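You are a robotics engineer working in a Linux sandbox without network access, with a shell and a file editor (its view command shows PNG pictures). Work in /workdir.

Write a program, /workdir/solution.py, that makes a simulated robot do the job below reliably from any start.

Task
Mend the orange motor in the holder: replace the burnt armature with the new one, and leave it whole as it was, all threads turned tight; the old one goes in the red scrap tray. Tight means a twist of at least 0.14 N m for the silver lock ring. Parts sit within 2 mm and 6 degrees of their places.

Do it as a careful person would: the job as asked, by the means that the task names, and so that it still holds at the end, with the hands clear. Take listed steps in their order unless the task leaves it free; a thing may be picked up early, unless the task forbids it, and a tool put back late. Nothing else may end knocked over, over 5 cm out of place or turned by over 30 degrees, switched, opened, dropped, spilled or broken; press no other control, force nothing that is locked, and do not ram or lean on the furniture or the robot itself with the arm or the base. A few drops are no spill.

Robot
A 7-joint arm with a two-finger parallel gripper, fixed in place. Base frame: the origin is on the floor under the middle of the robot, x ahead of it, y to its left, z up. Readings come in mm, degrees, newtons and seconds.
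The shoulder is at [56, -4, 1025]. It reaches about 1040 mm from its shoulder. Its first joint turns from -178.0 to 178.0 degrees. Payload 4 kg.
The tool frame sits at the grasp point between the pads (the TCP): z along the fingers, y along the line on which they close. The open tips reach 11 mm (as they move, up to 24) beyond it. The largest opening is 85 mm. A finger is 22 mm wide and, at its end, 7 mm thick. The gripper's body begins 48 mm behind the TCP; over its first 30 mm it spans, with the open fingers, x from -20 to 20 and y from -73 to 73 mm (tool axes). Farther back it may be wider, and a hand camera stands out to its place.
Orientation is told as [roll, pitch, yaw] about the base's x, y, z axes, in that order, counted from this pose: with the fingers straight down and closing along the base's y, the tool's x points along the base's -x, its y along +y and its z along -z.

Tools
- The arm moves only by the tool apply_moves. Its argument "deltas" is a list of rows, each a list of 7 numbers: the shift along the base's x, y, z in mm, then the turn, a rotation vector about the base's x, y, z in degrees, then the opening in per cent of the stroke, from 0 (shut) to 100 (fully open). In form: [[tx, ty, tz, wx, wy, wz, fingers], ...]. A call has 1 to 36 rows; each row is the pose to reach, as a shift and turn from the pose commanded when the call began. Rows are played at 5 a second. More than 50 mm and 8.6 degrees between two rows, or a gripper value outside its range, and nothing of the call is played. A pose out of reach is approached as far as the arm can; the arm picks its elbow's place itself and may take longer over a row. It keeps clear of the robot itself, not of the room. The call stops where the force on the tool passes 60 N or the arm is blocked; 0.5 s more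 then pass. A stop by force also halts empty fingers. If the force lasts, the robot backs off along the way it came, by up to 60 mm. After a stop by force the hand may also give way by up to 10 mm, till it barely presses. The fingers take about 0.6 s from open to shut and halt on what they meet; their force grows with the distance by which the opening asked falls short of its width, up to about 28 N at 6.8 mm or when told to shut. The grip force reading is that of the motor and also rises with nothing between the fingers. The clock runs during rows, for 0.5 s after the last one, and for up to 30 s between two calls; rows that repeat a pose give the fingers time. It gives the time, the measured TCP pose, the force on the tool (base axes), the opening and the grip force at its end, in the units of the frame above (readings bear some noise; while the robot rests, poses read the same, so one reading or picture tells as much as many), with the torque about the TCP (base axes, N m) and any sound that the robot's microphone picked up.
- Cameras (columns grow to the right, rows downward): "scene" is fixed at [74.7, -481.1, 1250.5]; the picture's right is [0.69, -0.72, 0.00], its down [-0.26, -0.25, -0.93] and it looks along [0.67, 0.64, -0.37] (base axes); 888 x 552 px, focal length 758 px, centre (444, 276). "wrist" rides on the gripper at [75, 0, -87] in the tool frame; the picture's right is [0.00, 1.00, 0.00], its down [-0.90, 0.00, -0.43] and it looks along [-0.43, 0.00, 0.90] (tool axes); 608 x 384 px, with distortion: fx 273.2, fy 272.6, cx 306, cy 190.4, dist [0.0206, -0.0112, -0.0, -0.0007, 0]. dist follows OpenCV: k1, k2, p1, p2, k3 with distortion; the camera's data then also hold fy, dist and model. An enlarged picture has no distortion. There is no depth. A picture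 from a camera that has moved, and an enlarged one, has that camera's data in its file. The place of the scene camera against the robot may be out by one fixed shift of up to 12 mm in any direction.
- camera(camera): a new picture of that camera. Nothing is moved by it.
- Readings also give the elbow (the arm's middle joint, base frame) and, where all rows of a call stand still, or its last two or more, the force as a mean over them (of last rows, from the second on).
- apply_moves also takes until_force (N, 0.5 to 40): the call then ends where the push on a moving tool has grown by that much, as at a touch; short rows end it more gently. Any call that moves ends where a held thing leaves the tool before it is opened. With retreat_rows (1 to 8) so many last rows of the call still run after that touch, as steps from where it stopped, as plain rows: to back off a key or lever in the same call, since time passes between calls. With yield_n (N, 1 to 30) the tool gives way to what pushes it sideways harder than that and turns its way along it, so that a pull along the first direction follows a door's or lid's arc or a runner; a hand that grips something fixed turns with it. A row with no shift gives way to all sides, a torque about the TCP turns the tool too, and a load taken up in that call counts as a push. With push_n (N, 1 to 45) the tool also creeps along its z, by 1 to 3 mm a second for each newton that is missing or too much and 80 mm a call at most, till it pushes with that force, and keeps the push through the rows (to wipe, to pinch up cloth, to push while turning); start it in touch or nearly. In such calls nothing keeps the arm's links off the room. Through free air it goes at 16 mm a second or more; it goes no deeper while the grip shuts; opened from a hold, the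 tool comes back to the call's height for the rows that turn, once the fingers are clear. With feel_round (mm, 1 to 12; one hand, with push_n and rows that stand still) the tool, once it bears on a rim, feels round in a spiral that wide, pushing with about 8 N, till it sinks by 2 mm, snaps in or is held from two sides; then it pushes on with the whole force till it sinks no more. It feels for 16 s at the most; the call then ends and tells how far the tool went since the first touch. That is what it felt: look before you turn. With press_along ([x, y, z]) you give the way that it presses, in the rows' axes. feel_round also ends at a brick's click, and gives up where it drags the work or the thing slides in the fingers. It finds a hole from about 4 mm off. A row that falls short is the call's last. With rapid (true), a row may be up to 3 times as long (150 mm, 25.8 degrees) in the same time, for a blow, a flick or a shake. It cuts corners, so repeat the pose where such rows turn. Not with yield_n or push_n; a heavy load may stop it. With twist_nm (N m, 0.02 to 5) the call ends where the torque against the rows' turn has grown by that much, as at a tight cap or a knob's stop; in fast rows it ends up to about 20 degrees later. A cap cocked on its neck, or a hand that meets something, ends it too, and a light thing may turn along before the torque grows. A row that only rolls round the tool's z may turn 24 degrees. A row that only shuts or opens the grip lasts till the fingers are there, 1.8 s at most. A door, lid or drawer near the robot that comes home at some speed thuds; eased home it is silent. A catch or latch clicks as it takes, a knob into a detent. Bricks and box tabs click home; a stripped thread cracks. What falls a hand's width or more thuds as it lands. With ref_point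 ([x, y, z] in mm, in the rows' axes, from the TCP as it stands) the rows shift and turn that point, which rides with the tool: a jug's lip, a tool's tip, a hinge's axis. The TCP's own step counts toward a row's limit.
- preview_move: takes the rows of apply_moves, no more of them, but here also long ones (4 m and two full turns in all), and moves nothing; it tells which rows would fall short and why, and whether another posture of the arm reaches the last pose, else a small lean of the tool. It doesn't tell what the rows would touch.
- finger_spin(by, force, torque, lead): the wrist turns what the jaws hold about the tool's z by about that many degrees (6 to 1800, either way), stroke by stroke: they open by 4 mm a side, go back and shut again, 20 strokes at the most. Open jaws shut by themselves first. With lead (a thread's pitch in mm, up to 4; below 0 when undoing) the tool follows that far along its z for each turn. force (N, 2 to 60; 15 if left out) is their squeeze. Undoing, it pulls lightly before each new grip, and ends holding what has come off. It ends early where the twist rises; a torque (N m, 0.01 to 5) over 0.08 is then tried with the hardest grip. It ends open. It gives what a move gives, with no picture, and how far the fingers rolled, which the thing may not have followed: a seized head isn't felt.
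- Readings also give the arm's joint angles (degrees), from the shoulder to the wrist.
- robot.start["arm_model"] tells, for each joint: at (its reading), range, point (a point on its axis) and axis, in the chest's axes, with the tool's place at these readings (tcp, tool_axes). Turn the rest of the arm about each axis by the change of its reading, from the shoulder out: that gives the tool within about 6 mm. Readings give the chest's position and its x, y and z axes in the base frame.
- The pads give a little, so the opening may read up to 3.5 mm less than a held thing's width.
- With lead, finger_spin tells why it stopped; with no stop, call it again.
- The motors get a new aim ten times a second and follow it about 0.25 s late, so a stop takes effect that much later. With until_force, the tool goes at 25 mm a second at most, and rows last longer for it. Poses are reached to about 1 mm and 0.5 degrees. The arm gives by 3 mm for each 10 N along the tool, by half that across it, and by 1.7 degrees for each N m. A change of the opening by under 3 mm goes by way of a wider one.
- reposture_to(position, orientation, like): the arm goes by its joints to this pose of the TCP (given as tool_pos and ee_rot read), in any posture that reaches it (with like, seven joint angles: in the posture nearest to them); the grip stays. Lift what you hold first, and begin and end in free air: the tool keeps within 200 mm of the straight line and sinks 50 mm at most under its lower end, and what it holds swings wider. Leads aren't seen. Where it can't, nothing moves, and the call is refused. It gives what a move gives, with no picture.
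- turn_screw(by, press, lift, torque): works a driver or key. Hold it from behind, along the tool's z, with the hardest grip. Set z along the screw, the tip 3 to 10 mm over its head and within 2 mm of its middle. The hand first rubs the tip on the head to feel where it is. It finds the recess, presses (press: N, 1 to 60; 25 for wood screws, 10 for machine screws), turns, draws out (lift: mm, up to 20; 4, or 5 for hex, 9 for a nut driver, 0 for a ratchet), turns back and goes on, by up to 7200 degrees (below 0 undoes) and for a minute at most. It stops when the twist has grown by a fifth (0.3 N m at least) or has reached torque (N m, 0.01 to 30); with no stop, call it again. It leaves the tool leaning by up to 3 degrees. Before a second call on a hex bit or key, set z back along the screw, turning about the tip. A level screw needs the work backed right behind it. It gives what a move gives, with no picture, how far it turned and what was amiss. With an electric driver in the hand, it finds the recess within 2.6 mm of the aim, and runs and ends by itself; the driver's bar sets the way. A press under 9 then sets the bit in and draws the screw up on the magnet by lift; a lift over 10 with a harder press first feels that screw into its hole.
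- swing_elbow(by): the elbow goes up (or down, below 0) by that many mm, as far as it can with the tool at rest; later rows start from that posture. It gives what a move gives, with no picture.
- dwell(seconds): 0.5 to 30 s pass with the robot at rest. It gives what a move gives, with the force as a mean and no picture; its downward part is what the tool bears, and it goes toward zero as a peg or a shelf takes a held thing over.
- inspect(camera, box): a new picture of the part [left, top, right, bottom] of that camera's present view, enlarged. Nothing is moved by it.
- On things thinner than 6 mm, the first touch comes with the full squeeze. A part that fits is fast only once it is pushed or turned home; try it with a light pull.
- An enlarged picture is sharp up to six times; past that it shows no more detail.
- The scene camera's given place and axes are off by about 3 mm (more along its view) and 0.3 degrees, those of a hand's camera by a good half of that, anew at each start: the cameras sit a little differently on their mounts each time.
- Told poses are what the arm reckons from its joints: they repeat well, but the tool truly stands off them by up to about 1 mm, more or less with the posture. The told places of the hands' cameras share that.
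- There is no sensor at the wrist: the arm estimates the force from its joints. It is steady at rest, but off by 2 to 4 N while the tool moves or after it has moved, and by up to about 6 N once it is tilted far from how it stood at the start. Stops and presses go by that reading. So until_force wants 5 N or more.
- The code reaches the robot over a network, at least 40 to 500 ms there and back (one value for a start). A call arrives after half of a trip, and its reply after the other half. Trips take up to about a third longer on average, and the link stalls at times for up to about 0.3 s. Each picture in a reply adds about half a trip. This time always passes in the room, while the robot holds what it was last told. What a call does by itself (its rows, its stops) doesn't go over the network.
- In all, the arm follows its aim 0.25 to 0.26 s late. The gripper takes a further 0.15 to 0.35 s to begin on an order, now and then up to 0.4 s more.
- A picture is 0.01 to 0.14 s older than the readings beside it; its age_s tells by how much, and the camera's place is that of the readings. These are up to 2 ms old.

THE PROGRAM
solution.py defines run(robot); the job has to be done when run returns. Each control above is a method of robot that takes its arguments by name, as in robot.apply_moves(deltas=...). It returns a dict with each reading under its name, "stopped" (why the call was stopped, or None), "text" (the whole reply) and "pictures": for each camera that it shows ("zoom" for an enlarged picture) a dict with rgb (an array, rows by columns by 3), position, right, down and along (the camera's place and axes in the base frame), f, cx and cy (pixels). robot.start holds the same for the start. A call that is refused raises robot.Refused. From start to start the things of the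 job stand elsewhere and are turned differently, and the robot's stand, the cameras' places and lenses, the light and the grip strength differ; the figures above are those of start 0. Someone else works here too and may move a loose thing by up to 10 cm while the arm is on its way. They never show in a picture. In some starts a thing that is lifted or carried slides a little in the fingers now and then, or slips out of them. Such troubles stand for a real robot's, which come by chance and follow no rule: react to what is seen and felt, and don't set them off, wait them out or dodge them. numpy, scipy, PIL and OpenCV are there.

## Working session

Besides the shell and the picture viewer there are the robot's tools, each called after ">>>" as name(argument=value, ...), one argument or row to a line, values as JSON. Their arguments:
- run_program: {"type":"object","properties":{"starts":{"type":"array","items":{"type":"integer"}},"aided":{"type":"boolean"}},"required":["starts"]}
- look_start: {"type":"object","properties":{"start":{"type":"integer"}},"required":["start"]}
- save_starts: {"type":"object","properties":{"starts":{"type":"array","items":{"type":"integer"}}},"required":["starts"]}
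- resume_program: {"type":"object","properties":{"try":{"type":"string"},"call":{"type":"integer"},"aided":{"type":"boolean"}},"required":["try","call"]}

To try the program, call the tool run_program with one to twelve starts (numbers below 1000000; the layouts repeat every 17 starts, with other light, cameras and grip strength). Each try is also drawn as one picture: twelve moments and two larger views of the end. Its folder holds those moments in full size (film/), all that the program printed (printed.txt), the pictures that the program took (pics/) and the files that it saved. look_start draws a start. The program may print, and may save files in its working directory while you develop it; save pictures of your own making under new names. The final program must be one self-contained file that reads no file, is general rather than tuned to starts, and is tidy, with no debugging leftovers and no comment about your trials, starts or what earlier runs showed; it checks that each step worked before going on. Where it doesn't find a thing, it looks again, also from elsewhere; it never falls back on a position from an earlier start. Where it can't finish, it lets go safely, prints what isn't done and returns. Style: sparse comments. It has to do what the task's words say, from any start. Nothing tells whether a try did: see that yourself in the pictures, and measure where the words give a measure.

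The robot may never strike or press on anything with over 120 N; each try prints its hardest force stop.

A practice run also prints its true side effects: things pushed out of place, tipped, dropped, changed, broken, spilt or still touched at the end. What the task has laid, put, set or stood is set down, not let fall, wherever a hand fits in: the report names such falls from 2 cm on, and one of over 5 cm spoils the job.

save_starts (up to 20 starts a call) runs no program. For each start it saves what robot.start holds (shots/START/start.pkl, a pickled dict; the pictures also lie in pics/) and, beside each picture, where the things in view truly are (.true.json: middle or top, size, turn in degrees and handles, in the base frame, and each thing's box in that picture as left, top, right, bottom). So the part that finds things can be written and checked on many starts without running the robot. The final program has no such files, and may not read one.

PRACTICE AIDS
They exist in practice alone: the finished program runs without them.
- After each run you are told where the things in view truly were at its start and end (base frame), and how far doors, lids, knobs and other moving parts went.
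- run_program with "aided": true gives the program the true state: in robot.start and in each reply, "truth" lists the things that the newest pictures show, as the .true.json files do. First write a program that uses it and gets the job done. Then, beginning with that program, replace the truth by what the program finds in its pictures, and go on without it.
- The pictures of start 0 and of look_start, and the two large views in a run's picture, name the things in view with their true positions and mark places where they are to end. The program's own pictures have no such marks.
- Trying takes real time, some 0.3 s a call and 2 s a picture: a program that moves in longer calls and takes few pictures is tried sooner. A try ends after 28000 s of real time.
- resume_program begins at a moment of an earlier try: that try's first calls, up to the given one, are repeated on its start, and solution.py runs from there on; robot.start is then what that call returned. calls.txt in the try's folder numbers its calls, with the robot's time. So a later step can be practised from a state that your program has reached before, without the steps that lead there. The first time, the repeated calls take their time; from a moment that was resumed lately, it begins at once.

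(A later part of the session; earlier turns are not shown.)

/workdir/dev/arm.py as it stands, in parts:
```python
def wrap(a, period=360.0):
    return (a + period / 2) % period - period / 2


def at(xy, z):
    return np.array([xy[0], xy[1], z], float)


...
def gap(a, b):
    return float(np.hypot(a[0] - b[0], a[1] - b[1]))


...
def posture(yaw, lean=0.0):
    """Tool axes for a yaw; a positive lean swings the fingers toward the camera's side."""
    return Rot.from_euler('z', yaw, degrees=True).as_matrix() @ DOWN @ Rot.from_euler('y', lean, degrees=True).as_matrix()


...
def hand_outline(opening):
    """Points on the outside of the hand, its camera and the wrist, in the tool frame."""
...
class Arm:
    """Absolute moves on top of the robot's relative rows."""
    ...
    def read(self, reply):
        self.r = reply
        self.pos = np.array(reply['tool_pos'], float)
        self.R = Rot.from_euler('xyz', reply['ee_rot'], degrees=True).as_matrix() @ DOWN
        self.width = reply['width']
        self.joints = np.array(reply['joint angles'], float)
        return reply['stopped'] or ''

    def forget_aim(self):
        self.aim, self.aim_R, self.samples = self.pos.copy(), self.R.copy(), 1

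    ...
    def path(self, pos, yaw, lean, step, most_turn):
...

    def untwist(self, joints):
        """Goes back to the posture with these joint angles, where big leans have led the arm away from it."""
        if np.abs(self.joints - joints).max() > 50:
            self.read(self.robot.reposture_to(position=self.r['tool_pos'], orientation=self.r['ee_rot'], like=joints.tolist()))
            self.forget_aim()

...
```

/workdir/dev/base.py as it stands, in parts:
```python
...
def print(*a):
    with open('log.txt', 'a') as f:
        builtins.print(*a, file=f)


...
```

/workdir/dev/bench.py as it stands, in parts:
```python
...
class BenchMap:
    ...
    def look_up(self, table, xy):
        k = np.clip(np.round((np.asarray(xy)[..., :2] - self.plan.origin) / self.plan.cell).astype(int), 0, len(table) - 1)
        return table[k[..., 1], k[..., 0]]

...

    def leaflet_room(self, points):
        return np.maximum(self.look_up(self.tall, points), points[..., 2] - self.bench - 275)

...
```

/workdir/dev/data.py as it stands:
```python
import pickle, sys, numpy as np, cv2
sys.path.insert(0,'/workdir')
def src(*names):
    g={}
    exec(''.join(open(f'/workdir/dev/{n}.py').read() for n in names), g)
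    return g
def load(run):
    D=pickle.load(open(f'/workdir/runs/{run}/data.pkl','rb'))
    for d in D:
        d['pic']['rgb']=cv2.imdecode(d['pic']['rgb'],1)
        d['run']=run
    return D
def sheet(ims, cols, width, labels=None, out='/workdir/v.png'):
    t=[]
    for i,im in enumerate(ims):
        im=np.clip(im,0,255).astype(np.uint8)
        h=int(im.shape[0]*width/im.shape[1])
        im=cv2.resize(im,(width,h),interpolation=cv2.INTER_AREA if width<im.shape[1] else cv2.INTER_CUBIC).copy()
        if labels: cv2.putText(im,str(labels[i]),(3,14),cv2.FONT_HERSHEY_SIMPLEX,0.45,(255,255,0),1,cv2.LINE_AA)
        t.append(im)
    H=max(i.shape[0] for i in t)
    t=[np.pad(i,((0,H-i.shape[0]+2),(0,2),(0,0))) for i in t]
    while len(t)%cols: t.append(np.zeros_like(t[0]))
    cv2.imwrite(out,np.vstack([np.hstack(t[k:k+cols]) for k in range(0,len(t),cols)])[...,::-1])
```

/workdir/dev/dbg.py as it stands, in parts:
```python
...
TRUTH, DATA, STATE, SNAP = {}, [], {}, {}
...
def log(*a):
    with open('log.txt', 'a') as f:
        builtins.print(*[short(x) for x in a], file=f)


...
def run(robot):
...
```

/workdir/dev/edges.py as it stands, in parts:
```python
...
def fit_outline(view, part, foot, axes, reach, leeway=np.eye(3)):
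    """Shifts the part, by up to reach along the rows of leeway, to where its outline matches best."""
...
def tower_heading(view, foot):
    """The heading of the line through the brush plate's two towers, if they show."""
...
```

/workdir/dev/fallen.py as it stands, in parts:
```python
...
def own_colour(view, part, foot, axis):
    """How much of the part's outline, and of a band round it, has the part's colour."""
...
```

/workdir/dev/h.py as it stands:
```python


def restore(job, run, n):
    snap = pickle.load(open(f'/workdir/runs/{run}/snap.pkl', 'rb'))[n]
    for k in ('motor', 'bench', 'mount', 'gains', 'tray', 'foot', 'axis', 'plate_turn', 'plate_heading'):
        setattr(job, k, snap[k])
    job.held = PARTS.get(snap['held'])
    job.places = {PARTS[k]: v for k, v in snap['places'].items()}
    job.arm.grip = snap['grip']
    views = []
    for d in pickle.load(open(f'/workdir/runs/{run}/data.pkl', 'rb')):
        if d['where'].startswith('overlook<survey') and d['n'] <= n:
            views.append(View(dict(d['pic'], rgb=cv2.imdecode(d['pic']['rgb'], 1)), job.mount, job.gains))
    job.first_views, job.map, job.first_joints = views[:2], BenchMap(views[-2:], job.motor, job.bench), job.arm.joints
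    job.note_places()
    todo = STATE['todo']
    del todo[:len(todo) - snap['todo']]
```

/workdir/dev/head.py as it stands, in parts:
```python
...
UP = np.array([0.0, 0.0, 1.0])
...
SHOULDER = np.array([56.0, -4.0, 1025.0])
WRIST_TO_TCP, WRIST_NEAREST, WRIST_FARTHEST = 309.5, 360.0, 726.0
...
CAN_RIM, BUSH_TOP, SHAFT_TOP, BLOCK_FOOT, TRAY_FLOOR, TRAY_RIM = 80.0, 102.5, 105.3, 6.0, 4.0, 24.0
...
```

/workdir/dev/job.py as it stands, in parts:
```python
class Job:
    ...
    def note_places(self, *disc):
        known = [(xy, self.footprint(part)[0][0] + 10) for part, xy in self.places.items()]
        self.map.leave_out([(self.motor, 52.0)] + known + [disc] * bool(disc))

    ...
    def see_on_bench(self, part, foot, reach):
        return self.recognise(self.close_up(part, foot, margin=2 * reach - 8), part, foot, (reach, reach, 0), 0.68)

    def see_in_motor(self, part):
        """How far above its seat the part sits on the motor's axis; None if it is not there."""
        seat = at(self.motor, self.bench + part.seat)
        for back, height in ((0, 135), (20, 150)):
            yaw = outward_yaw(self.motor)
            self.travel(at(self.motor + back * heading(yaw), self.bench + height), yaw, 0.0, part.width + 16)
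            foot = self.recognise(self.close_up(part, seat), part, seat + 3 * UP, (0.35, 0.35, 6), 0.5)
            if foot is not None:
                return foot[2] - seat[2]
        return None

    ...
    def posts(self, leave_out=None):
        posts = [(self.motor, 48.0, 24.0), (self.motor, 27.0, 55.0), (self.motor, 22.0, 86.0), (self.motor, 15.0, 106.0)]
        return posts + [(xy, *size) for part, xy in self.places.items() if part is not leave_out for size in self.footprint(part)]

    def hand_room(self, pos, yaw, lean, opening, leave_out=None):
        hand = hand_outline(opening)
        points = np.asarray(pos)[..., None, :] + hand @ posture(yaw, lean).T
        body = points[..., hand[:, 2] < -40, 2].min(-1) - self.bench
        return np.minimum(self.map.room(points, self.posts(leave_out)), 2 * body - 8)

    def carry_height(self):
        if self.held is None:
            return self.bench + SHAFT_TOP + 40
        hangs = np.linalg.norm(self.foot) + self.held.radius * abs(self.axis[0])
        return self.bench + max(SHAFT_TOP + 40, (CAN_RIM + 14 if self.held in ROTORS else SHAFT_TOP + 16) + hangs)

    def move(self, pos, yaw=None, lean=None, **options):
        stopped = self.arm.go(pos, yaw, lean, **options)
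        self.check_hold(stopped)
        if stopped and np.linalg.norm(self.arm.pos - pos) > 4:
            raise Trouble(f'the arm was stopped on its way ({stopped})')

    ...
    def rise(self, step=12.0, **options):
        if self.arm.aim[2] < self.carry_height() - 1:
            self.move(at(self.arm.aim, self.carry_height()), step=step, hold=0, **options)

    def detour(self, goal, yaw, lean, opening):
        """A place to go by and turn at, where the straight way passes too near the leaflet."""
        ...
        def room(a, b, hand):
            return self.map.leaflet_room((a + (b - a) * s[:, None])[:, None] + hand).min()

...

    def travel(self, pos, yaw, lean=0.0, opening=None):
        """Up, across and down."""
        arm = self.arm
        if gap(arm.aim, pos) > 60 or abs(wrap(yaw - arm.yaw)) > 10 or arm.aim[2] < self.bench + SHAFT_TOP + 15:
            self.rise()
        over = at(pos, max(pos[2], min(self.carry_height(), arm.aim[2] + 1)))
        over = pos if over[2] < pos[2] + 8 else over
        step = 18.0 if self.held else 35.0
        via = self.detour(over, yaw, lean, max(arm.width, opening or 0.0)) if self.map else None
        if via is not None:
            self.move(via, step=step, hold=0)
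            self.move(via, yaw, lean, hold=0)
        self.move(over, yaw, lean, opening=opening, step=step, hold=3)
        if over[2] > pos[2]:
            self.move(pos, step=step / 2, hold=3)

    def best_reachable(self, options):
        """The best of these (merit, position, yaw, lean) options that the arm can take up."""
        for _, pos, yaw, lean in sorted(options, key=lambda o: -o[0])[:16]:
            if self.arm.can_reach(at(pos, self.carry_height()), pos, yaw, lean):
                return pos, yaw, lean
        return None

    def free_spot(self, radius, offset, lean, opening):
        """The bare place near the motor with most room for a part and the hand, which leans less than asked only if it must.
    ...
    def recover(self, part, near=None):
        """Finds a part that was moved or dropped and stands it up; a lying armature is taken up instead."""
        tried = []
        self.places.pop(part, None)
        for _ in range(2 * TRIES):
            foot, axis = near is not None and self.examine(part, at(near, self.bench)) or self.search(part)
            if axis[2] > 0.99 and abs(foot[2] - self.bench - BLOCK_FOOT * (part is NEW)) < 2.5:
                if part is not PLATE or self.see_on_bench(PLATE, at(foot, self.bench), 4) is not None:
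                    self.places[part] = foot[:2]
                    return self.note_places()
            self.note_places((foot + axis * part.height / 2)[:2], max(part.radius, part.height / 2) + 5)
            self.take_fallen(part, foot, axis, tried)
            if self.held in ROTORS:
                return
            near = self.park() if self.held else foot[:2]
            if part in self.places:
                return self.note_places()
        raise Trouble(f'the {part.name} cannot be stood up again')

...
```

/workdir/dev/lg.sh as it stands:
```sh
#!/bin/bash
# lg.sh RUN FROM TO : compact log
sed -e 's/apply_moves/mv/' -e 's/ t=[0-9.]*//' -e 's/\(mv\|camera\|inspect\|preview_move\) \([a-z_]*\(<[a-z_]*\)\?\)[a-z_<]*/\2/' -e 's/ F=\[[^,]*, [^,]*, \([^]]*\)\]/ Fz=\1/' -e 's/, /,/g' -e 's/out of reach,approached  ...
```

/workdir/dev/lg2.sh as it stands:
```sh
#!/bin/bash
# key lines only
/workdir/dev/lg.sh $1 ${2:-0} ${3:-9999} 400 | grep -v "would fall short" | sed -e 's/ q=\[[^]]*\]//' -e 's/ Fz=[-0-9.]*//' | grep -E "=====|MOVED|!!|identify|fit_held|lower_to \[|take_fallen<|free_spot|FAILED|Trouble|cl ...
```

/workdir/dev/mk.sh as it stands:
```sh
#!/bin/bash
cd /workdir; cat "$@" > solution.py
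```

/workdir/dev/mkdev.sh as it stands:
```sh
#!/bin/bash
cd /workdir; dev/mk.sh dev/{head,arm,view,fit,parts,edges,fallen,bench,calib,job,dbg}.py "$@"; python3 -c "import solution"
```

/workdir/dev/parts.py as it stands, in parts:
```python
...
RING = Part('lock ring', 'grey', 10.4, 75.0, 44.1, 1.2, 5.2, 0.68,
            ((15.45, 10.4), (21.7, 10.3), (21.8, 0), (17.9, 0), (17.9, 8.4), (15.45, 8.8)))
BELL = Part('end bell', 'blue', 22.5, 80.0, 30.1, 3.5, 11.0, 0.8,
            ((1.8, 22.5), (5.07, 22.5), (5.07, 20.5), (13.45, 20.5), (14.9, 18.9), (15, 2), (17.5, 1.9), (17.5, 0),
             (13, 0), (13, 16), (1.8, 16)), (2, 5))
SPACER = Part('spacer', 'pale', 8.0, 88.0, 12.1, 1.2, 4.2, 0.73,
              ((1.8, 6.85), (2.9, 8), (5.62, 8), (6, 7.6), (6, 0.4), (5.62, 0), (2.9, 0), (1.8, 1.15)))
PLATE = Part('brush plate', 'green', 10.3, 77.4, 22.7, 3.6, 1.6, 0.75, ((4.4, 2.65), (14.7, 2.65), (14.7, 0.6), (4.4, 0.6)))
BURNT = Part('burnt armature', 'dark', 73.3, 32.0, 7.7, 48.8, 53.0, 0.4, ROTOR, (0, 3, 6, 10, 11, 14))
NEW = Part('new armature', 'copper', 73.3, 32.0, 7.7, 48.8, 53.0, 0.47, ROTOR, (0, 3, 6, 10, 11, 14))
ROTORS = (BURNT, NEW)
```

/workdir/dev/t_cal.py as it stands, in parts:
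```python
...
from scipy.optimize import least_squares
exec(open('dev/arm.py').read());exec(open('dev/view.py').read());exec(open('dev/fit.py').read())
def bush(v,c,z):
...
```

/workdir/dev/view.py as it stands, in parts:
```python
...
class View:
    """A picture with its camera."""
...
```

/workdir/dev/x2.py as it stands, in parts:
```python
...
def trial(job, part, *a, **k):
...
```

```bash
cd /workdir; dev/lg2.sh 026_start120
```

```text
0 start  [None] pos=[451.8,-107.9,1051.9] rot=[24.8,-179.2] w=85.1 MOVED new armature [646.0,-83.0,802.0] yaw -56.0 tilt 0 MOVED brush plate [690.0,-175.0,765.0] yaw -89.
   > free_spot [] [[689.69,-155.27],180.96,49.6]
45  [brush plate] pos=[670.4,-155.6,811.5] rot=[49.7,-178.9] w=47.9 MOVED brush plate [723.0,-154.0,765.0] yaw 90.0 tilt 0
===== dropped brush plate [723.0,-154.0,765.0] tilt 0 places None
   > free_spot [] [[689.69,-165.27],270.96,-43.75]
63  [brush plate] pos=[689.7,-147.6,794.8] rot=[-43.8,-89.1] w=47.9 MOVED brush plate [692.0,-170.0,765.0] yaw 178.0 tilt 0
===== dropped brush plate [692.0,-170.0,765.0] tilt 0 places None
   > free_spot [] [[669.69,104.73],285.96,62.0]
76 travel [brush plate] pos=[676.2,83.1,916.7] rot=[62.3,-74.0] w=22.8 HELD brush plate [0.2,-0.0,25.6] tilt 84 MOVED leaflet [586.0,352.0,893.0] yaw -90.0 tilt 0
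78  [brush plate] pos=[675.5,82.9,788.1] rot=[62.3,-73.9] w=47.9 MOVED brush plate [672.0,86.0,765.0] yaw -164.0 tilt 180
===== dropped brush plate [672.0,86.0,765.0] tilt 180 places None
   > clues ['brush plate'] [[673.19,87.73],[673.69,87.23],[754.19,-269.77],[750.69,-88.77],[750.69,-91.77],[532.69,331.73],[604.19,332.23]]
   > identify ['brush plate'] [[672.01,86.05,769.71],[0.04,-0.0,-1.0]]
99 take_fallen<recover [brush plate] pos=[678.7,78.2,817.1] rot=[-24.3,128.5] w=29.0 HELD brush plate [-0.7,0.4,23.5] tilt 180
   > free_spot [] [[509.69,-45.27],255.96,62.0]
   > fit_held brush plate shift [-0.27,-0.29,-1.26] pitch -0.29 match 0.87
107 lower_to<park [brush plate] pos=[505.0,-65.6,785.3] rot=[62.3,-103.2] w=29.0 !! stopped in row 15: TOUCH HELD brush plate [-0.2,-0.1,24.0] tilt 93
   > lower_to [] -0.61
110 let_go<park [brush plate] pos=[502.6,-74.7,780.8] rot=[62.0,-103.4] w=42.9 MOVED brush plate [506.0,-60.0,765.0] yaw 7.0 tilt 0 MOVED lock ring [546.0,-97.0,765.0] ya
   > identify ['brush plate'] [[505.26,-60.11,759.77],[0.15,0.03,0.99]]
121 close_on<take_fallen [brush plate] pos=[514.1,-65.8,786.9] rot=[0.1,143.0] w=10.6 MOVED brush plate [503.0,-61.0,765.0] yaw -12.0 tilt 0
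   > identify ['brush plate'] [[501.96,-61.63,757.58],[0.01,0.06,1.0]]
   > fit_outline ['brush plate'] [[502.49,-61.03,760.07],0.75]
===== recovered brush plate [502.0,-61.0,765.0] tilt 0 places [501.96,-61.63]
135 close_on [lock ring] pos=[549.7,-89.7,784.7] rot=[-29.7,-145.9] w=43.6 MOVED lock ring [542.0,-94.0,765.0] yaw 29.0 tilt 0
   > free_spot [] [[669.69,-165.27],75.96,62.0]
138 travel [lock ring] pos=[644.2,-127.2,918.3] rot=[-29.7,-145.8] w=43.6 !! OOR: row 7 (row 7: joint 6 at its end (1 is at the shoulder); short by 13.0 mm and 0.0 degree
142  [lock ring] pos=[664.1,-137.9,849.8] rot=[61.4,74.6] w=43.6 !! the forearm leant on something,up to 71 N | hardest press of base,trunk or arm so far: 70 N | stops so
143  [lock ring] pos=[664.5,-137.8,850.2] rot=[61.4,74.5] w=69.3 !! hardest press of base,trunk or arm so far: 70 N | stops so far: 1 MOVED lock ring [644.0,-220.0,765.0]
144  [lock ring] pos=[664.5,-137.8,850.2] rot=[61.4,74.5] w=69.3 !! hardest press of base,trunk or arm so far: 70 N | stops so far: 1
145 rise<travel [lock ring] pos=[664.3,-137.4,906.1] rot=[61.5,75.8] w=69.3 !! hardest press of base,trunk or arm so far: 70 N | stops so far: 1
146 travel<overlook [lock ring] pos=[451.2,-36.7,1052.9] rot=[24.9,-179.2] w=85.1 !! hardest press of base,trunk or arm so far: 70 N | stops so far: 1
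===== dropped lock ring [644.0,-220.0,765.0] tilt 0 places None
151 travel [lock ring] pos=[649.3,-220.0,905.1] rot=[-14.8,174.8] w=60.4 !! hardest press of base,trunk or arm so far: 70 N | stops so far: 1
152  [lock ring] pos=[649.5,-220.5,803.9] rot=[-14.8,174.8] w=60.4 !! hardest press of base,trunk or arm so far: 70 N | stops so far: 1
153 close_on [lock ring] pos=[649.5,-219.4,784.2] rot=[-14.8,174.8] w=60.4 !! hardest press of base,trunk or arm so far: 70 N | stops so far: 1
154 close_on [lock ring] pos=[649.5,-219.4,784.3] rot=[-14.8,174.8] w=43.6 !! hardest press of base,trunk or arm so far: 70 N | stops so far: 1
155 rise [lock ring] pos=[650.0,-220.1,912.1] rot=[-14.8,174.8] w=43.6 !! hardest press of base,trunk or arm so far: 70 N | stops so far: 1 HELD lock ring [-1.0,-0.5,20.0
   > free_spot [] [[499.69,94.73],255.96,62.0]
157 travel [lock ring] pos=[495.5,78.4,912.2] rot=[62.0,-103.9] w=43.6 !! hardest press of base,trunk or arm so far: 70 N | stops so far: 1 HELD lock ring [-0.6,-0.9,20.6
158  [lock ring] pos=[495.2,77.9,822.4] rot=[62.0,-103.9] w=43.6 !! hardest press of base,trunk or arm so far: 70 N | stops so far: 1 HELD lock ring [-1.0,-0.5,20.3] tilt
159  [lock ring] pos=[495.2,78.0,822.5] rot=[62.0,-103.9] w=69.3 !! hardest press of base,trunk or arm so far: 70 N | stops so far: 1 MOVED lock ring [498.0,89.0,782.0] y
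160  [lock ring] pos=[495.2,77.9,822.5] rot=[62.0,-103.9] w=69.3 !! hardest press of base,trunk or arm so far: 70 N | stops so far: 1
161 rise<travel [lock ring] pos=[495.2,78.5,906.2] rot=[61.9,-103.8] w=69.3 !! hardest press of base,trunk or arm so far: 70 N | stops so far: 1
162 travel<overlook [lock ring] pos=[450.5,-36.8,1052.4] rot=[24.9,-178.8] w=85.1 !! hardest press of base,trunk or arm so far: 70 N | stops so far: 1
===== dropped lock ring [498.0,89.0,782.0] tilt 90 places None
164 travel<overlook [lock ring] pos=[448.9,22.3,1051.6] rot=[25.0,-178.8] w=85.1 !! hardest press of base,trunk or arm so far: 70 N | stops so far: 1
166 travel<overlook [lock ring] pos=[451.5,-107.1,1052.1] rot=[25.0,-178.9] w=85.1 !! hardest press of base,trunk or arm so far: 70 N | stops so far: 1
168 reposture_to survey<search<recover [lock ring] pos=[451.3,-107.5,1052.7] rot=[24.8,-178.6] w=85.1 !! hardest press of base,trunk or arm so far: 70 N | stops so far: 1
   > clues ['lock ring'] [[696.19,187.23],[532.19,234.23],[531.69,241.23],[499.19,99.23],[499.19,92.23],[752.69,-261.77],[753.19,-263.77],[552.19,131.23],[510.19,310.73],
169 travel<hover_by [lock ring] pos=[442.3,239.6,904.7] rot=[30.3,176.5] w=40.3 !! hardest press of base,trunk or arm so far: 70 N | stops so far: 1
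171 examine<search [lock ring] pos=[445.5,284.9,905.0] rot=[30.3,176.5] w=40.3 !! hardest press of base,trunk or arm so far: 70 N | stops so far: 1
   > identify ['lock ring'] None
173 travel<hover_by [lock ring] pos=[437.7,165.3,905.3] rot=[29.8,132.9] w=40.3 !! hardest press of base,trunk or arm so far: 70 N | stops so far: 1
175 examine<search [lock ring] pos=[404.9,134.9,904.9] rot=[29.8,132.9] w=40.3 !! hardest press of base,trunk or arm so far: 70 N | stops so far: 1
   > identify ['lock ring'] [[499.5,94.06,782.31],[-0.24,-0.97,0.0]]
178 travel<take_fallen [lock ring] pos=[425.5,129.2,904.8] rot=[29.7,132.9] w=40.3 !! hardest press of base,trunk or arm so far: 70 N | stops so far: 1
179 travel<take_fallen [lock ring] pos=[425.0,128.9,905.6] rot=[-23.6,76.1] w=40.3 !! hardest press of base,trunk or arm so far: 70 N | stops so far: 1
180 travel<take_fallen [lock ring] pos=[494.7,74.3,904.7] rot=[-23.6,76.1] w=55.4 !! hardest press of base,trunk or arm so far: 70 N | stops so far: 1
181 close_on<take_fallen [lock ring] pos=[494.7,74.6,807.6] rot=[-23.6,76.1] w=55.4 !! hardest press of base,trunk or arm so far: 70 N | stops so far: 1
182 close_on<take_fallen [lock ring] pos=[494.6,74.9,795.8] rot=[-23.6,76.1] w=55.4 !! hardest press of base,trunk or arm so far: 70 N | stops so far: 1
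183 close_on<take_fallen [lock ring] pos=[494.8,74.8,795.9] rot=[-23.6,76.1] w=43.9 !! hardest press of base,trunk or arm so far: 70 N | stops so far: 1
184 take_fallen<recover [lock ring] pos=[494.1,74.9,825.7] rot=[-23.6,76.1] w=43.9 !! hardest press of base,trunk or arm so far: 70 N | stops so far: 1 HELD lock ring [-8
   > free_spot [] [[559.69,-85.27],255.96,55.8]
187 rise<travel [lock ring] pos=[494.9,74.6,926.2] rot=[-23.6,76.1] w=43.9 !! hardest press of base,trunk or arm so far: 70 N | stops so far: 1 HELD lock ring [-8.6,0.5,1
188 travel<park [lock ring] pos=[534.0,-32.4,925.2] rot=[26.4,-171.1] w=43.9 !! hardest press of base,trunk or arm so far: 70 N | stops so far: 1 HELD lock ring [-8.5,-0.
189 travel<park [lock ring] pos=[556.5,-95.6,924.5] rot=[55.9,-104.6] w=43.9 !! hardest press of base,trunk or arm so far: 70 N | stops so far: 1 HELD lock ring [-7.3,0.1
   > fit_held lock ring shift [0.76,-0.57,-0.55] pitch -2.84 match 0.85
192 park<recover [lock ring] pos=[558.0,-95.2,803.7] rot=[55.9,-104.6] w=43.9 !! hardest press of base,trunk or arm so far: 70 N | stops so far: 1 HELD lock ring [-7.2,-0
193 lower_to<park [lock ring] pos=[558.0,-95.5,784.9] rot=[55.9,-104.6] w=43.9 !! hardest press of base,trunk or arm so far: 70 N | stops so far: 1 | stopped in row 15: T
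   > lower_to [] -2.48
194 let_go<park [lock ring] pos=[558.1,-95.6,785.1] rot=[55.9,-104.6] w=58.1 !! hardest press of base,trunk or arm so far: 70 N | stops so far: 1 MOVED lock ring [560.0,-
195 let_go<park [lock ring] pos=[557.9,-95.3,806.1] rot=[55.9,-104.6] w=58.1 !! hardest press of base,trunk or arm so far: 70 N | stops so far: 1
196 rise<travel [lock ring] pos=[557.5,-95.0,906.0] rot=[55.8,-104.6] w=58.1 !! hardest press of base,trunk or arm so far: 70 N | stops so far: 1
197 travel<hover_by [lock ring] pos=[520.6,-78.6,906.3] rot=[12.0,171.0] w=39.9 !! hardest press of base,trunk or arm so far: 70 N | stops so far: 1
199 examine<recover [lock ring] pos=[527.5,-34.7,905.3] rot=[12.0,171.0] w=39.9 !! hardest press of base,trunk or arm so far: 70 N | stops so far: 1
   > identify ['lock ring'] [[560.07,-86.92,760.01],[-0.05,0.04,1.0]]
201 travel<overlook [lock ring] pos=[450.5,-37.3,1052.6] rot=[24.9,-179.1] w=85.1 !! hardest press of base,trunk or arm so far: 70 N | stops so far: 1
===== recovered lock ring [560.0,-86.0,765.0] tilt 0 places [560.07,-86.92]
DONE
```

```bash
cd /workdir; dev/lg.sh 026_start120 136 146 330 | cut -c1-330; python3 - <<'EOF'
import re,numpy as np,glob
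import sys; sys.path.insert(0,'/workdir/dev')
from data import *
g=src('head','arm'); globals().update(g)
S=pickle.load(open('/workdir/shots/0/start.pkl','rb'))
M=S['arm_model']; print(M if len(str(M))<1500 else {k:(v if k!='joints' else v[:7]) for k,v in M.items()})
EOF
```

```text
136 rise [lock ring] pos=[549.2,-89.2,919.5] rot=[0.0,-29.7,-145.9] Fz=1.6 w=43.6 q=[6,50,15,61,7,93,39] HELD lock ring [2.1,-0.1,21.2] tilt 0
   > best_reachable [] [[674.49,-146.11,792.5],75.96,62.0]
   > free_spot [] [[669.69,-165.27],75.96,62.0]
   > detour [686.86,-142.89,919.21]
138 travel [lock ring] pos=[644.2,-127.2,918.3] rot=[0.1,-29.7,-145.8] Fz=1.2 w=43.6 q=[-1,71,23,14,0,117,47] !! OOR: row 7 (row 7: joint 6 at its end (1 is at the shoulder); short by 13.0 mm and 0.0 degrees) HELD lock ring [2.0,-0.1,21.1] tilt 0
139 travel [lock ring] pos=[644.2,-126.5,918.8] rot=[0.2,35.6,116.2] Fz=-1.8 w=43.6 q=[36,48,57,91,-12,39,-53] HELD lock ring [2.0,0.2,20.9] tilt 65
140 travel [lock ring] pos=[643.8,-126.7,918.2] rot=[-0.1,62.5,75.3] Fz=0.4 w=43.6 q=[34,79,74,51,-9,87,-94] HELD lock ring [1.5,0.0,20.6] tilt 92
141 travel [lock ring] pos=[632.0,-130.5,918.7] rot=[-0.1,62.3,75.4] Fz=0.7 w=43.6 q=[35,79,76,56,-10,84,-93] HELD lock ring [2.1,0.2,20.5] tilt 92
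142  [lock ring] pos=[664.1,-137.9,849.8] rot=[-1.4,61.4,74.6] Fz=-0.5 w=43.6 q=[30,85,72,46,-12,85,-98] !! the forearm leant on something,up to 71 N | hardest press of base,trunk or arm so far: 70 N | stops so far: 1 | stopped in row 10: the arm was blocked (forearm on something outside); the commanded pose is now the measured 
143  [lock ring] pos=[664.5,-137.8,850.2] rot=[-1.6,61.4,74.5] Fz=-0.3 w=69.3 q=[30,85,72,46,-12,85,-99] !! hardest press of base,trunk or arm so far: 70 N | stops so far: 1 MOVED lock ring [644.0,-220.0,765.0] yaw -110.0 tilt 0
144  [lock ring] pos=[664.5,-137.8,850.2] rot=[-1.6,61.4,74.5] Fz=-0.1 w=69.3 q=[30,85,72,46,-12,85,-99] !! hardest press of base,trunk or arm so far: 70 N | stops so far: 1
145 rise<travel [lock ring] pos=[664.3,-137.4,906.1] rot=[-0.3,61.5,75.8] Fz=0.1 w=69.3 q=[30,80,73,46,-10,88,-95] !! hardest press of base,trunk or arm so far: 70 N | stops so far: 1
146 travel<overlook [lock ring] pos=[451.2,-36.7,1052.9] rot=[-0.1,24.9,-179.2] Fz=0.2 w=85.1 q=[77,-21,66,116,29,50,-22] !! hardest press of base,trunk or arm so far: 70 N | stops so far: 1
{'at': [-42.02, 33.79, -70.3, 82.95, 31.76, 85.14, 152.42], 'range': [[-175.0, 175.0], [-126.0, 126.0], [-175.0, 175.0], [2.0, 145.0], [-175.0, 175.0], [-117.0, 117.0], [-175.0, 175.0]], 'point': [[60.0, 0.0, -128.4], [56.4, -4.0, 0.0], [139.1, -87.1, 174.8], [223.7, -160.4, 353.0], [405.4, -59.1, 338.8], [498.9, -10.0, 329.9], [498.9, -9.9, 162.4]], 'axis': [[0.0, 0.0, 1.0], [0.6693, 0.743, 0.0], [-0.4132, 0.3723, -0.831], [-0.3556, 0.7742, 0.5237], [-0.8827, -0.4624, 0.0841], [-0.4641, 0.8858, -0.001], [-0.0009, 0.0007, 1.0]], 'slides': [False, False, False, False, False, False, False], 'tcp': [499.1, -10.0, 20.4], 'tool_axes': [[-1.0, -0.0012, -0.0009], [-0.0012, 1.0, -0.0007], [0.0009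, -0.0007, -1.0]]}
```

```bash
cd /workdir; python3 - <<'EOF'
p='dev/job.py'; s=open(p).read()
old=s[s.index("    def hand_room("):s.index("    def carry_height(")]
new='''    def hand_room(self, pos, yaw, lean, opening, leave_out=None):
        """How far the hand and forearm stay from everything, with the tool at these positions."""
        hand, R, pos = hand_outline(opening), posture(yaw, lean), np.asarray(pos)[..., None, :]
        points, wrist = pos + hand @ R.T, pos - WRIST_TO_TCP * R[:, 2]
        body = points[..., hand[:, 2] < -40, 2].min(-1) - self.bench
        forearm = self.map.leaflet_room(wrist + np.linspace(0, 0.45, 6)[:, None] * (SHOULDER + 250 * UP - wrist) - 40 * UP, 80).min(-1)
        return np.min([self.map.room(points, self.posts(leave_out)), 2 * body - 8, forearm], axis=0)

'''
s=s.replace(old,new)
old=s[s.index("    def travel("):s.index("    def best_reachable(")]
new='''    def travel(self, pos, yaw, lean=0.0, opening=None):
        """Up, across and down; big leans are taken up and left on the spot."""
        arm = self.arm
        level = np.clip(lean, -24, 30)
        if gap(arm.aim, pos) > 60 or abs(wrap(yaw - arm.yaw)) > 10 or arm.aim[2] < self.bench + SHAFT_TOP + 15:
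            self.rise()
        if not -25 < arm.lean < 31:
            self.move(arm.aim, lean=np.clip(arm.lean, 0, 30), hold=0)
        over = at(pos, max(pos[2], min(self.carry_height(), arm.aim[2] + 1)))
        over = pos if over[2] < pos[2] + 8 else over
        step = 18.0 if self.held else 35.0
        via = self.detour(over, yaw, level, max(arm.width, opening or 0.0)) if self.map else None
        if via is not None:
            self.move(via, step=step, hold=0)
            self.move(via, yaw, level, hold=0)
        self.move(over, yaw, level, opening=opening, step=step, hold=3)
        if level != lean:
            arm.raise_elbow()
            self.move(over, lean=lean, hold=3)
            arm.raise_elbow()
        if over[2] > pos[2]:
            self.move(pos, step=step / 2, hold=3)

'''
s=s.replace(old,new)
old=s[s.index("            if axis[2] > 0.99 and abs(foot[2] - self.bench - BLOCK_FOOT"):s.index("            self.note_places((foot + axis")]
new='''            level = self.bench + BLOCK_FOOT * (part is NEW)
            standing = self.see_on_bench(part, at(foot, level), 4) if axis[2] > 0.96 and abs(foot[2] - level) < 5 else None
            if standing is not None:
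                self.places[part] = standing[:2]
                return self.note_places()
'''
s=s.replace(old,new)
open(p,'w').write(s)
p='dev/bench.py'; s=open(p).read()
s=s.replace('''    def leaflet_room(self, points):
        return np.maximum(self.look_up(self.tall, points), points[..., 2] - self.bench - 275)''','''    def leaflet_room(self, points, radius=0.0):
        return np.maximum(self.look_up(self.tall, points) - radius, points[..., 2] - self.bench - 275)''')
open(p,'w').write(s)
p='dev/arm.py'; s=open(p).read()
s=s.replace('''    def untwist(''','''    def raise_elbow(self):
        self.read(self.robot.swing_elbow(by=300))

    def untwist(''')
open(p,'w').write(s)
EOF
cat > dev/x3.py <<'EOF'


def dev_main(job, todo):
    restore(job, '018_start120', 104)
    trial(job, BURNT, 0, 60, 15)
    trial(job, NEW, 0, 60, 15)
EOF
dev/mkdev.sh dev/h.py dev/x2.py dev/x3.py
```

```text
(no output)
```

>>> resume_program(
  try="018_start120",
  call=104,
  aided=true,
)

```text
start 120: the program ran to its end; ended at 591 s after 120 calls; force stops 0; side effects: none; picture: runs/027_start120/film.png
truly, at the start (base frame, mm): new armature middle [646.0, -83.0, 802.0], turned -56.0 degrees; blue end bell middle [580.0, 5.0, 851.0], turned -90.0 degrees; silver lock ring middle [580.0, 5.0, 840.0], turned -90.0 degrees; red scrap tray top [560.0, -230.0, 764.0], turned -93.0 degrees; red scrap tray middle [560.0, -230.0, 772.0], turned -93.0 degrees; beech block middle [646.0, -83.0, 770.0], turned -48.0 degrees; insulating tape middle [745.0, -90.0, 769.0], turned 90.0 degrees
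truly, at the end (base frame, mm): new armature middle [580.0, 5.0, 829.0], turned -153.0 degrees; green brush plate middle [690.0, -175.0, 765.0], turned -89.0 degrees; cream shaft spacer middle [481.0, -15.0, 764.0], turned -134.0 degrees; blue end bell middle [682.0, 24.0, 771.0], turned -90.0 degrees; silver lock ring middle [541.0, -95.0, 765.0], turned 30.0 degrees; burnt armature middle [658.0, 73.0, 771.0], turned 3.0 degrees; red scrap tray top [560.0, -230.0, 764.0], turned -93.0 degrees; beech block middle [647.0, -84.0, 770.0], turned -48.0 degrees; red scrap tray middle [560.0, -230.0, 772.0], turned -93.0 degrees; insulating tape middle [745.0, -90.0, 769.0], turned 90.0 degrees
truly, parts that move: flat parts box lid turns from 0 (shut) to 170 (open) degrees: -0 at the start, -0 to -0 on the way, -0 at the end
```

```bash
cd /workdir; dev/lg2.sh 027_start120; grep swing_elbow runs/027_start120/log.txt | cut -c1-260 | head
```

```text
0 start  [None] pos=[451.8,-107.9,1051.9] rot=[24.8,-179.2] w=85.1 MOVED new armature [646.0,-83.0,802.0] yaw -56.0 tilt 0 MOVED brush plate [690.0,-175.0,765.0] yaw -89.
1 travel<see_in_motor [burnt armature] pos=[579.2,5.2,905.4] rot=[0.4,-179.1] w=23.8 MOVED leaflet [586.0,352.0,893.0] yaw -90.0 tilt 0
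2 travel<see_in_motor [burnt armature] pos=[579.5,5.1,895.3] rot=[0.4,-179.1] w=23.8
3 see_in_motor [burnt armature]
   > fit_outline ['burnt armature'] [[580.07,4.58,792.97],0.4]
   > see_in_motor ['burnt armature'] 0.9
   > free_spot [] [[649.69,84.73],285.96,60.0]
11 swing_elbow travel [burnt armature] pos=[658.1,55.3,927.2] rot=[29.7,-74.1] w=7.6 !! OOR: row 1 HELD burnt armature [0.0,0.2,37.1] tilt 30
13 swing_elbow travel [burnt armature] pos=[658.6,55.2,927.0] rot=[60.0,-73.5] w=7.6 !! OOR: row 1 HELD burnt armature [0.4,0.4,36.7] tilt 60
15  [burnt armature] pos=[658.1,54.4,813.8] rot=[60.0,-73.5] w=32.3 MOVED burnt armature [658.0,73.0,771.0] yaw 3.0 tilt 90
===== dropped burnt armature [658.0,73.0,771.0] tilt 90 places None
25 travel<see_in_motor [burnt armature] pos=[579.3,4.5,904.9] rot=[-0.1,-179.2] w=23.8
26 travel<see_in_motor [burnt armature] pos=[579.9,4.5,895.2] rot=[-0.1,-179.2] w=23.8
   > fit_outline ['burnt armature'] [[580.07,5.33,796.27],0.19]
28 travel<see_in_motor [burnt armature] pos=[559.7,4.4,910.5] rot=[-0.1,-179.2] w=24.1
   > fit_outline ['burnt armature'] [[580.14,4.96,795.0],0.22]
   > see_in_motor ['burnt armature'] 2.93
36 travel<see_in_motor [burnt armature] pos=[579.5,4.7,905.4] rot=[0.3,-179.2] w=24.1
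37 travel<see_in_motor [burnt armature] pos=[579.5,4.7,895.1] rot=[0.3,-179.2] w=24.1
   > fit_outline ['burnt armature'] [[579.92,5.18,790.95],0.18]
39 travel<see_in_motor [burnt armature] pos=[559.6,4.4,910.5] rot=[0.2,-178.7] w=24.1
   > fit_outline ['burnt armature'] [[580.07,4.88,797.47],0.23]
   > see_in_motor ['burnt armature'] 5.4
47 travel<see_in_motor [burnt armature] pos=[579.6,4.6,905.6] rot=[0.2,-178.7] w=24.1
48 travel<see_in_motor [burnt armature] pos=[579.5,4.7,894.7] rot=[0.1,-179.2] w=24.1
   > fit_outline ['burnt armature'] [[580.29,4.28,796.27],0.21]
   > see_in_motor ['burnt armature'] 4.2
56 travel<see_in_motor [burnt armature] pos=[579.1,4.8,905.4] rot=[0.1,-179.2] w=24.1
57 travel<see_in_motor [burnt armature] pos=[579.6,4.9,895.3] rot=[0.1,-179.2] w=24.1
   > fit_outline ['burnt armature'] [[580.22,4.88,796.27],0.21]
   > see_in_motor ['burnt armature'] 4.2
===== TROUBLE the burnt armature does not get into the tray
===== recovered burnt armature [658.0,73.0,771.0] tilt 90 places None
   > free_spot [] [[639.69,-95.27],240.96,60.0]
75 swing_elbow travel [new armature] pos=[624.1,-123.3,927.4] rot=[29.8,-119.2] w=7.3 !! OOR: row 1 HELD new armature [2.9,-0.3,36.7] tilt 30
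77 swing_elbow travel [new armature] pos=[624.3,-123.0,927.1] rot=[59.8,-118.5] w=7.3 !! OOR: row 1 HELD new armature [2.7,-0.3,36.6] tilt 60
79  [new armature] pos=[624.1,-123.1,812.7] rot=[60.0,-118.5] w=32.3 MOVED new armature [634.0,-96.0,791.0] yaw -35.0 tilt 92
===== dropped new armature [634.0,-96.0,791.0] tilt 92 places None
   > clues ['new armature'] [[647.69,-94.77],[647.19,-101.27],[750.19,-91.77],[750.19,-89.27],[753.19,-264.27],[753.19,-263.77],[661.19,68.23],[660.69,73.23]]
   > identify ['new armature'] [[651.3,-64.14,790.43],[-0.48,-0.88,0.0]]
98 take_fallen<recover [new armature] pos=[623.3,-117.0,834.6] rot=[-0.1,61.7] w=7.3 HELD new armature [-23.5,0.5,14.6] tilt 93
103 swing_elbow travel<fit_in<install [new armature] pos=[569.5,-5.7,927.0] rot=[29.9,-134.1] w=7.3 !! OOR: row 1 HELD new armature [-22.9,-1.0,14.5] tilt 63
105 swing_elbow travel<fit_in<install [new armature] pos=[569.5,-5.6,927.1] rot=[89.7,-120.7] w=7.3 !! OOR: row 1 HELD new armature [-23.0,-0.6,14.3] tilt 3
   > fit_held new armature shift [1.48,-0.84,0.01] pitch -0.92 match 0.45
   > lower_to [] -0.66
113 travel<see_in_motor [new armature] pos=[569.7,-5.5,904.6] rot=[30.0,-134.2] w=21.1
114 travel<see_in_motor [new armature] pos=[579.9,4.9,905.0] rot=[0.0,-179.0] w=24.1
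115 travel<see_in_motor [new armature] pos=[579.4,4.2,895.3] rot=[0.0,-179.1] w=24.1
   > fit_outline ['new armature'] [[580.07,5.11,792.67],0.48]
   > see_in_motor ['new armature'] 0.6
===== recovered new armature [580.0,5.0,829.0] tilt 0 places None
DONE
11 t=349.8 swing_elbow travel [burnt armature] pos=[658.1, 55.3, 927.2] rot=[-0.4, 29.7, -74.1] F=[-1.2, 0.5, -1.7] w=7.6 q=[-10, 55, -6, 49, -23, 89, 116] !! out of reach, approached as far as the arm can: row 1 HELD burnt armature [0.0, 0.2, 37.1] tilt 30
13 t=353.3 swing_elbow travel [burnt armature] pos=[658.6, 55.2, 927.0] rot=[0.2, 60.0, -73.5] F=[-2.1, 1.0, 0.4] w=7.6 q=[-21, 72, -16, 32, -37, 106, 117] !! out of reach, approached as far as the arm can: row 1 HELD burnt armature [0.4, 0.4, 36.7] tilt 60
75 t=469.0 swing_elbow travel [new armature] pos=[624.1, -123.3, 927.4] rot=[0.0, 29.8, -119.2] F=[0.6, -0.4, -0.7] w=7.3 q=[-33, 41, -10, 77, -27, 63, 99] !! out of reach, approached as far as the arm can: row 1 HELD new armature [2.9, -0.3, 36.7] tilt 30
77 t=473.0 swing_elbow travel [new armature] pos=[624.3, -123.0, 927.1] rot=[0.4, 59.8, -118.5] F=[-1.3, 2.3, -1.6] w=7.3 q=[-48, 52, -16, 80, -50, 70, 126] !! out of reach, approached as far as the arm can: row 1 HELD new armature [2.7, -0.3, 36.6] tilt 60
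103 t=550.8 swing_elbow travel<fit_in<install [new armature] pos=[569.5, -5.7, 927.0] rot=[-0.2, 29.9, -134.1] F=[-0.7, 0.3, -2.1] w=7.3 q=[-32, 28, -22, 105, -26, 36, 79] !! out of reach, approached as far as the arm can: row 1 HELD new armature [-22.9, -1.0,
105 t=556.9 swing_elbow travel<fit_in<install [new armature] pos=[569.5, -5.6, 927.1] rot=[13.6, 89.7, -120.7] F=[-1.6, 1.4, -2.7] w=7.3 q=[-74, 79, -54, 118, -78, 37, 176] !! out of reach, approached as far as the arm can: row 1 HELD new armature [-23.0, -0.6
```

```bash
cd /workdir; cat > dev/t_absent.py <<'EOF'
import sys,glob; sys.path.insert(0,'/workdir/dev')
from data import *
from multiprocessing import Pool
from collections import defaultdict
g=src('head','arm','view','fit','parts','edges','fallen','bench','calib','job'); globals().update(g)
PARTS={p.name:p for p in (RING,BELL,SPACER,PLATE,NEW,BURNT)}
NEXT={'new armature':PLATE,'burnt armature':PLATE,'brush plate':SPACER,'spacer':BELL,'end bell':RING}
def work(run):
    out=[]
    for d in load(run):
        if not d['where'].startswith('see_in_motor'): continue
        v=View(d['pic'],d['mount'],d['gains']); part=PARTS[d['part']]
        if 'tighten' in d['where']: part=RING
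        if 'undo' in d['where']: part=RING
        tests=[('present',part),('absent',NEXT.get(part.name))]
        if run.startswith('027'): tests=[('absent',BURNT),('absent',NEW)] if 20<d['n']<70 else []
        for tag,p in tests:
            if p is None: continue
            seat=at(d['motor'],d['bench']+p.seat)
            f,m=fit_outline(v,p,seat+3*UP,np.eye(3),(0.35,0.35,6))
            out.append((p.name,tag,m/p.clear,f[2]-seat[2],run,d['n']))
    return out
cv2.setNumThreads(1)
runs=[r.split('/')[-1] for r in sorted(glob.glob('/workdir/runs/018*'))]+['027_start120']
with Pool() as p: R=sum(p.map(work,runs),[])
T=defaultdict(list)
for r in R: T[r[:2]].append(r[2])
for k in sorted(T): print(k,len(T[k]),np.round(sorted(T[k])[:4],2),'..',np.round(sorted(T[k])[-4:],2))
EOF
OMP_NUM_THREADS=1 python3 dev/t_absent.py
```

```text
('brush plate', 'absent') 20 [0.58 0.6  0.62 0.62] .. [0.76 0.79 0.79 0.83]
('brush plate', 'present') 20 [0.74 0.74 0.75 0.75] .. [0.83 0.85 0.85 0.88]
('burnt armature', 'absent') 6 [0.45 0.48 0.52 0.53] .. [0.52 0.53 0.55 0.57]
('burnt armature', 'present') 10 [0.89 0.89 0.93 0.94] .. [0.98 1.04 1.04 1.05]
('end bell', 'absent') 22 [0.17 0.18 0.19 0.19] .. [0.21 0.22 0.22 0.24]
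('end bell', 'present') 23 [0.29 0.41 0.96 0.97] .. [1.02 1.02 1.02 1.03]
('lock ring', 'absent') 23 [0.33 0.33 0.33 0.34] .. [0.37 0.39 0.45 0.58]
('lock ring', 'present') 31 [0.61 0.63 0.64 0.65] .. [0.71 0.73 0.74 0.77]
('new armature', 'absent') 6 [0.38 0.41 0.44 0.45] .. [0.44 0.45 0.47 0.48]
('new armature', 'present') 10 [0.87 0.88 0.9  0.91] .. [0.95 0.96 0.99 0.99]
('spacer', 'absent') 20 [0.1  0.12 0.13 0.14] .. [0.19 0.2  0.22 0.22]
('spacer', 'present') 22 [0.1  0.31 0.69 0.74] .. [0.82 0.82 0.83 0.83]
```

```bash
cd /workdir; python3 - <<'EOF'
s=open('dev/t_absent.py').read()
s=s.replace("out.append((p.name,tag,m/p.clear,f[2]-seat[2],run,d['n']))","out.append((p.name,tag,m/p.clear,f[2]-seat[2],run,d['n'],own_colour(v,p,f,UP)[0],p is PLATE and tower_heading(v,f) is not None))")
s=s[:s.index("T=defaultdict")]+'''
T=defaultdict(list)
for r in R: T[r[:2]].append(r)
for k in sorted(T):
    c=sorted(r[6] for r in T[k]); print(k,len(c),'colour',np.round(c[:5],2),'..',np.round(c[-4:],2),'towers',sum(r[7] for r in T[k]))
for k in (('lock ring','absent'),('end bell','present'),('spacer','present')):
    print(k,[(r[4][-3:],r[5],round(r[2],2),round(r[6],2)) for r in sorted(T[k],key=lambda r:r[2]*(1 if k[1]=='present' else -1))[:3]])
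'''
open('dev/t_absent.py','w').write(s)
EOF
OMP_NUM_THREADS=1 python3 dev/t_absent.py
```

```text
('brush plate', 'absent') 20 colour [0. 0. 0. 0. 0.] .. [0.   0.01 0.01 0.02] towers 0
('brush plate', 'present') 20 colour [0.59 0.59 0.59 0.59 0.59] .. [0.61 0.61 0.61 0.62] towers 20
('burnt armature', 'absent') 6 colour [0.73 0.73 0.74 0.75 0.81] .. [0.74 0.75 0.81 0.88] towers 0
('burnt armature', 'present') 10 colour [0.68 0.74 0.74 0.75 0.76] .. [0.77 0.79 0.8  0.8 ] towers 0
('end bell', 'absent') 22 colour [0. 0. 0. 0. 0.] .. [0. 0. 0. 0.] towers 0
('end bell', 'present') 23 colour [0.   0.   0.8  0.8  0.81] .. [0.84 0.84 0.84 0.84] towers 0
('lock ring', 'absent') 23 colour [0.08 0.08 0.08 0.08 0.08] .. [0.09 0.09 0.25 0.29] towers 0
('lock ring', 'present') 31 colour [0.17 0.19 0.2  0.21 0.21] .. [0.27 0.28 0.28 0.29] towers 0
('new armature', 'absent') 6 colour [0.   0.   0.01 0.01 0.01] .. [0.01 0.01 0.01 0.03] towers 0
('new armature', 'present') 10 colour [0.26 0.26 0.29 0.29 0.29] .. [0.3  0.31 0.32 0.34] towers 0
('spacer', 'absent') 20 colour [0.02 0.02 0.02 0.02 0.02] .. [0.05 0.05 0.06 0.06] towers 0
('spacer', 'present') 22 colour [0.05 0.05 0.75 0.76 0.85] .. [0.89 0.89 0.9  0.9 ] towers 0
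('lock ring', 'absent') [('121', 75, np.float64(0.58), np.float64(0.25)), ('121', 73, np.float64(0.45), np.float64(0.29)), ('114', 56, np.float64(0.39), np.float64(0.08))]
('end bell', 'present') [('121', 73, np.float64(0.29), np.float64(0.0)), ('121', 75, np.float64(0.41), np.float64(0.0)), ('119', 223, np.float64(0.96), np.float64(0.84))]
('spacer', 'present') [('119', 180, np.float64(0.1), np.float64(0.05)), ('119', 182, np.float64(0.31), np.float64(0.05)), ('119', 75, np.float64(0.69), np.float64(0.89))]
```

```bash
cd /workdir; python3 - <<'EOF'
p='dev/job.py'; s=open(p).read()
s=s.replace("seat + 3 * UP, (0.35, 0.35, 6), 0.5)","seat + 3 * UP, (0.35, 0.35, 6), 0.72 if part in (BELL, *ROTORS) else 0.5)")
open(p,'w').write(s)
EOF
cat > dev/x4.py <<'EOF'


RNG = None
_play = Arm.play


def _dropping_play(self, poses, settled=False, **options):
    global RNG
    job = STATE['job']
    RNG = RNG or np.random.default_rng(int(np.asarray(job.robot.start['pictures']['wrist']['rgb'], int).sum()))
    names = [f.name for f in traceback.extract_stack()]
    if job.held and 'move' in names and 'recover' not in names and len(poses) > 5 and STATE.get('drops', 0) < 3 and RNG.random() < 0.1:
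        STATE['drops'] = STATE.get('drops', 0) + 1
        k = int(RNG.integers(1, len(poses) - 2))
        rows = self.rows(poses[:k + 3])
        for row in rows[k:]:
            row[6] = float((self.width + 8) / 0.85)
        log('===== DROP', job.held, names[names.index('mend') + 1:-2], poses[k][0] - at(job.motor, job.bench))
        self.read(self.robot.apply_moves(deltas=rows))
        self.forget_aim()
        _play(self, [(self.aim, self.aim_R)] * 3)
        _play(self, [(self.aim + 30 * UP, self.aim_R)]) if self.aim[2] < job.bench + 145 else None
        return 'the held thing left the tool'
    return _play(self, poses, settled, **options)


Arm.play = _dropping_play
EOF
python3 - <<'EOF'
p='/workdir/dev/x4.py'; s=open(p).read()
s=s.replace("""        _play(self, [(self.aim, self.aim_R)] * 3)
        _play(self, [(self.aim + 30 * UP, self.aim_R)]) if self.aim[2] < job.bench + 145 else None
""","""        self.jaws_after = True
        self.grip = (self.width + 2) / 0.85
""").replace("        self.jaws_after = True\n","")
open(p,'w').write(s)
EOF
cat dev/x4.py | tail -18; dev/mkdev.sh dev/x4.py
```

```text
    job = STATE['job']
    RNG = RNG or np.random.default_rng(int(np.asarray(job.robot.start['pictures']['wrist']['rgb'], int).sum()))
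    names = [f.name for f in traceback.extract_stack()]
    if job.held and 'move' in names and 'recover' not in names and len(poses) > 5 and STATE.get('drops', 0) < 3 and RNG.random() < 0.1:
        STATE['drops'] = STATE.get('drops', 0) + 1
        k = int(RNG.integers(1, len(poses) - 2))
        rows = self.rows(poses[:k + 3])
        for row in rows[k:]:
            row[6] = float((self.width + 8) / 0.85)
        log('===== DROP', job.held, names[names.index('mend') + 1:-2], poses[k][0] - at(job.motor, job.bench))
        self.read(self.robot.apply_moves(deltas=rows))
        self.forget_aim()
        self.grip = (self.width + 2) / 0.85
        return 'the held thing left the tool'
    return _play(self, poses, settled, **options)


Arm.play = _dropping_play
```

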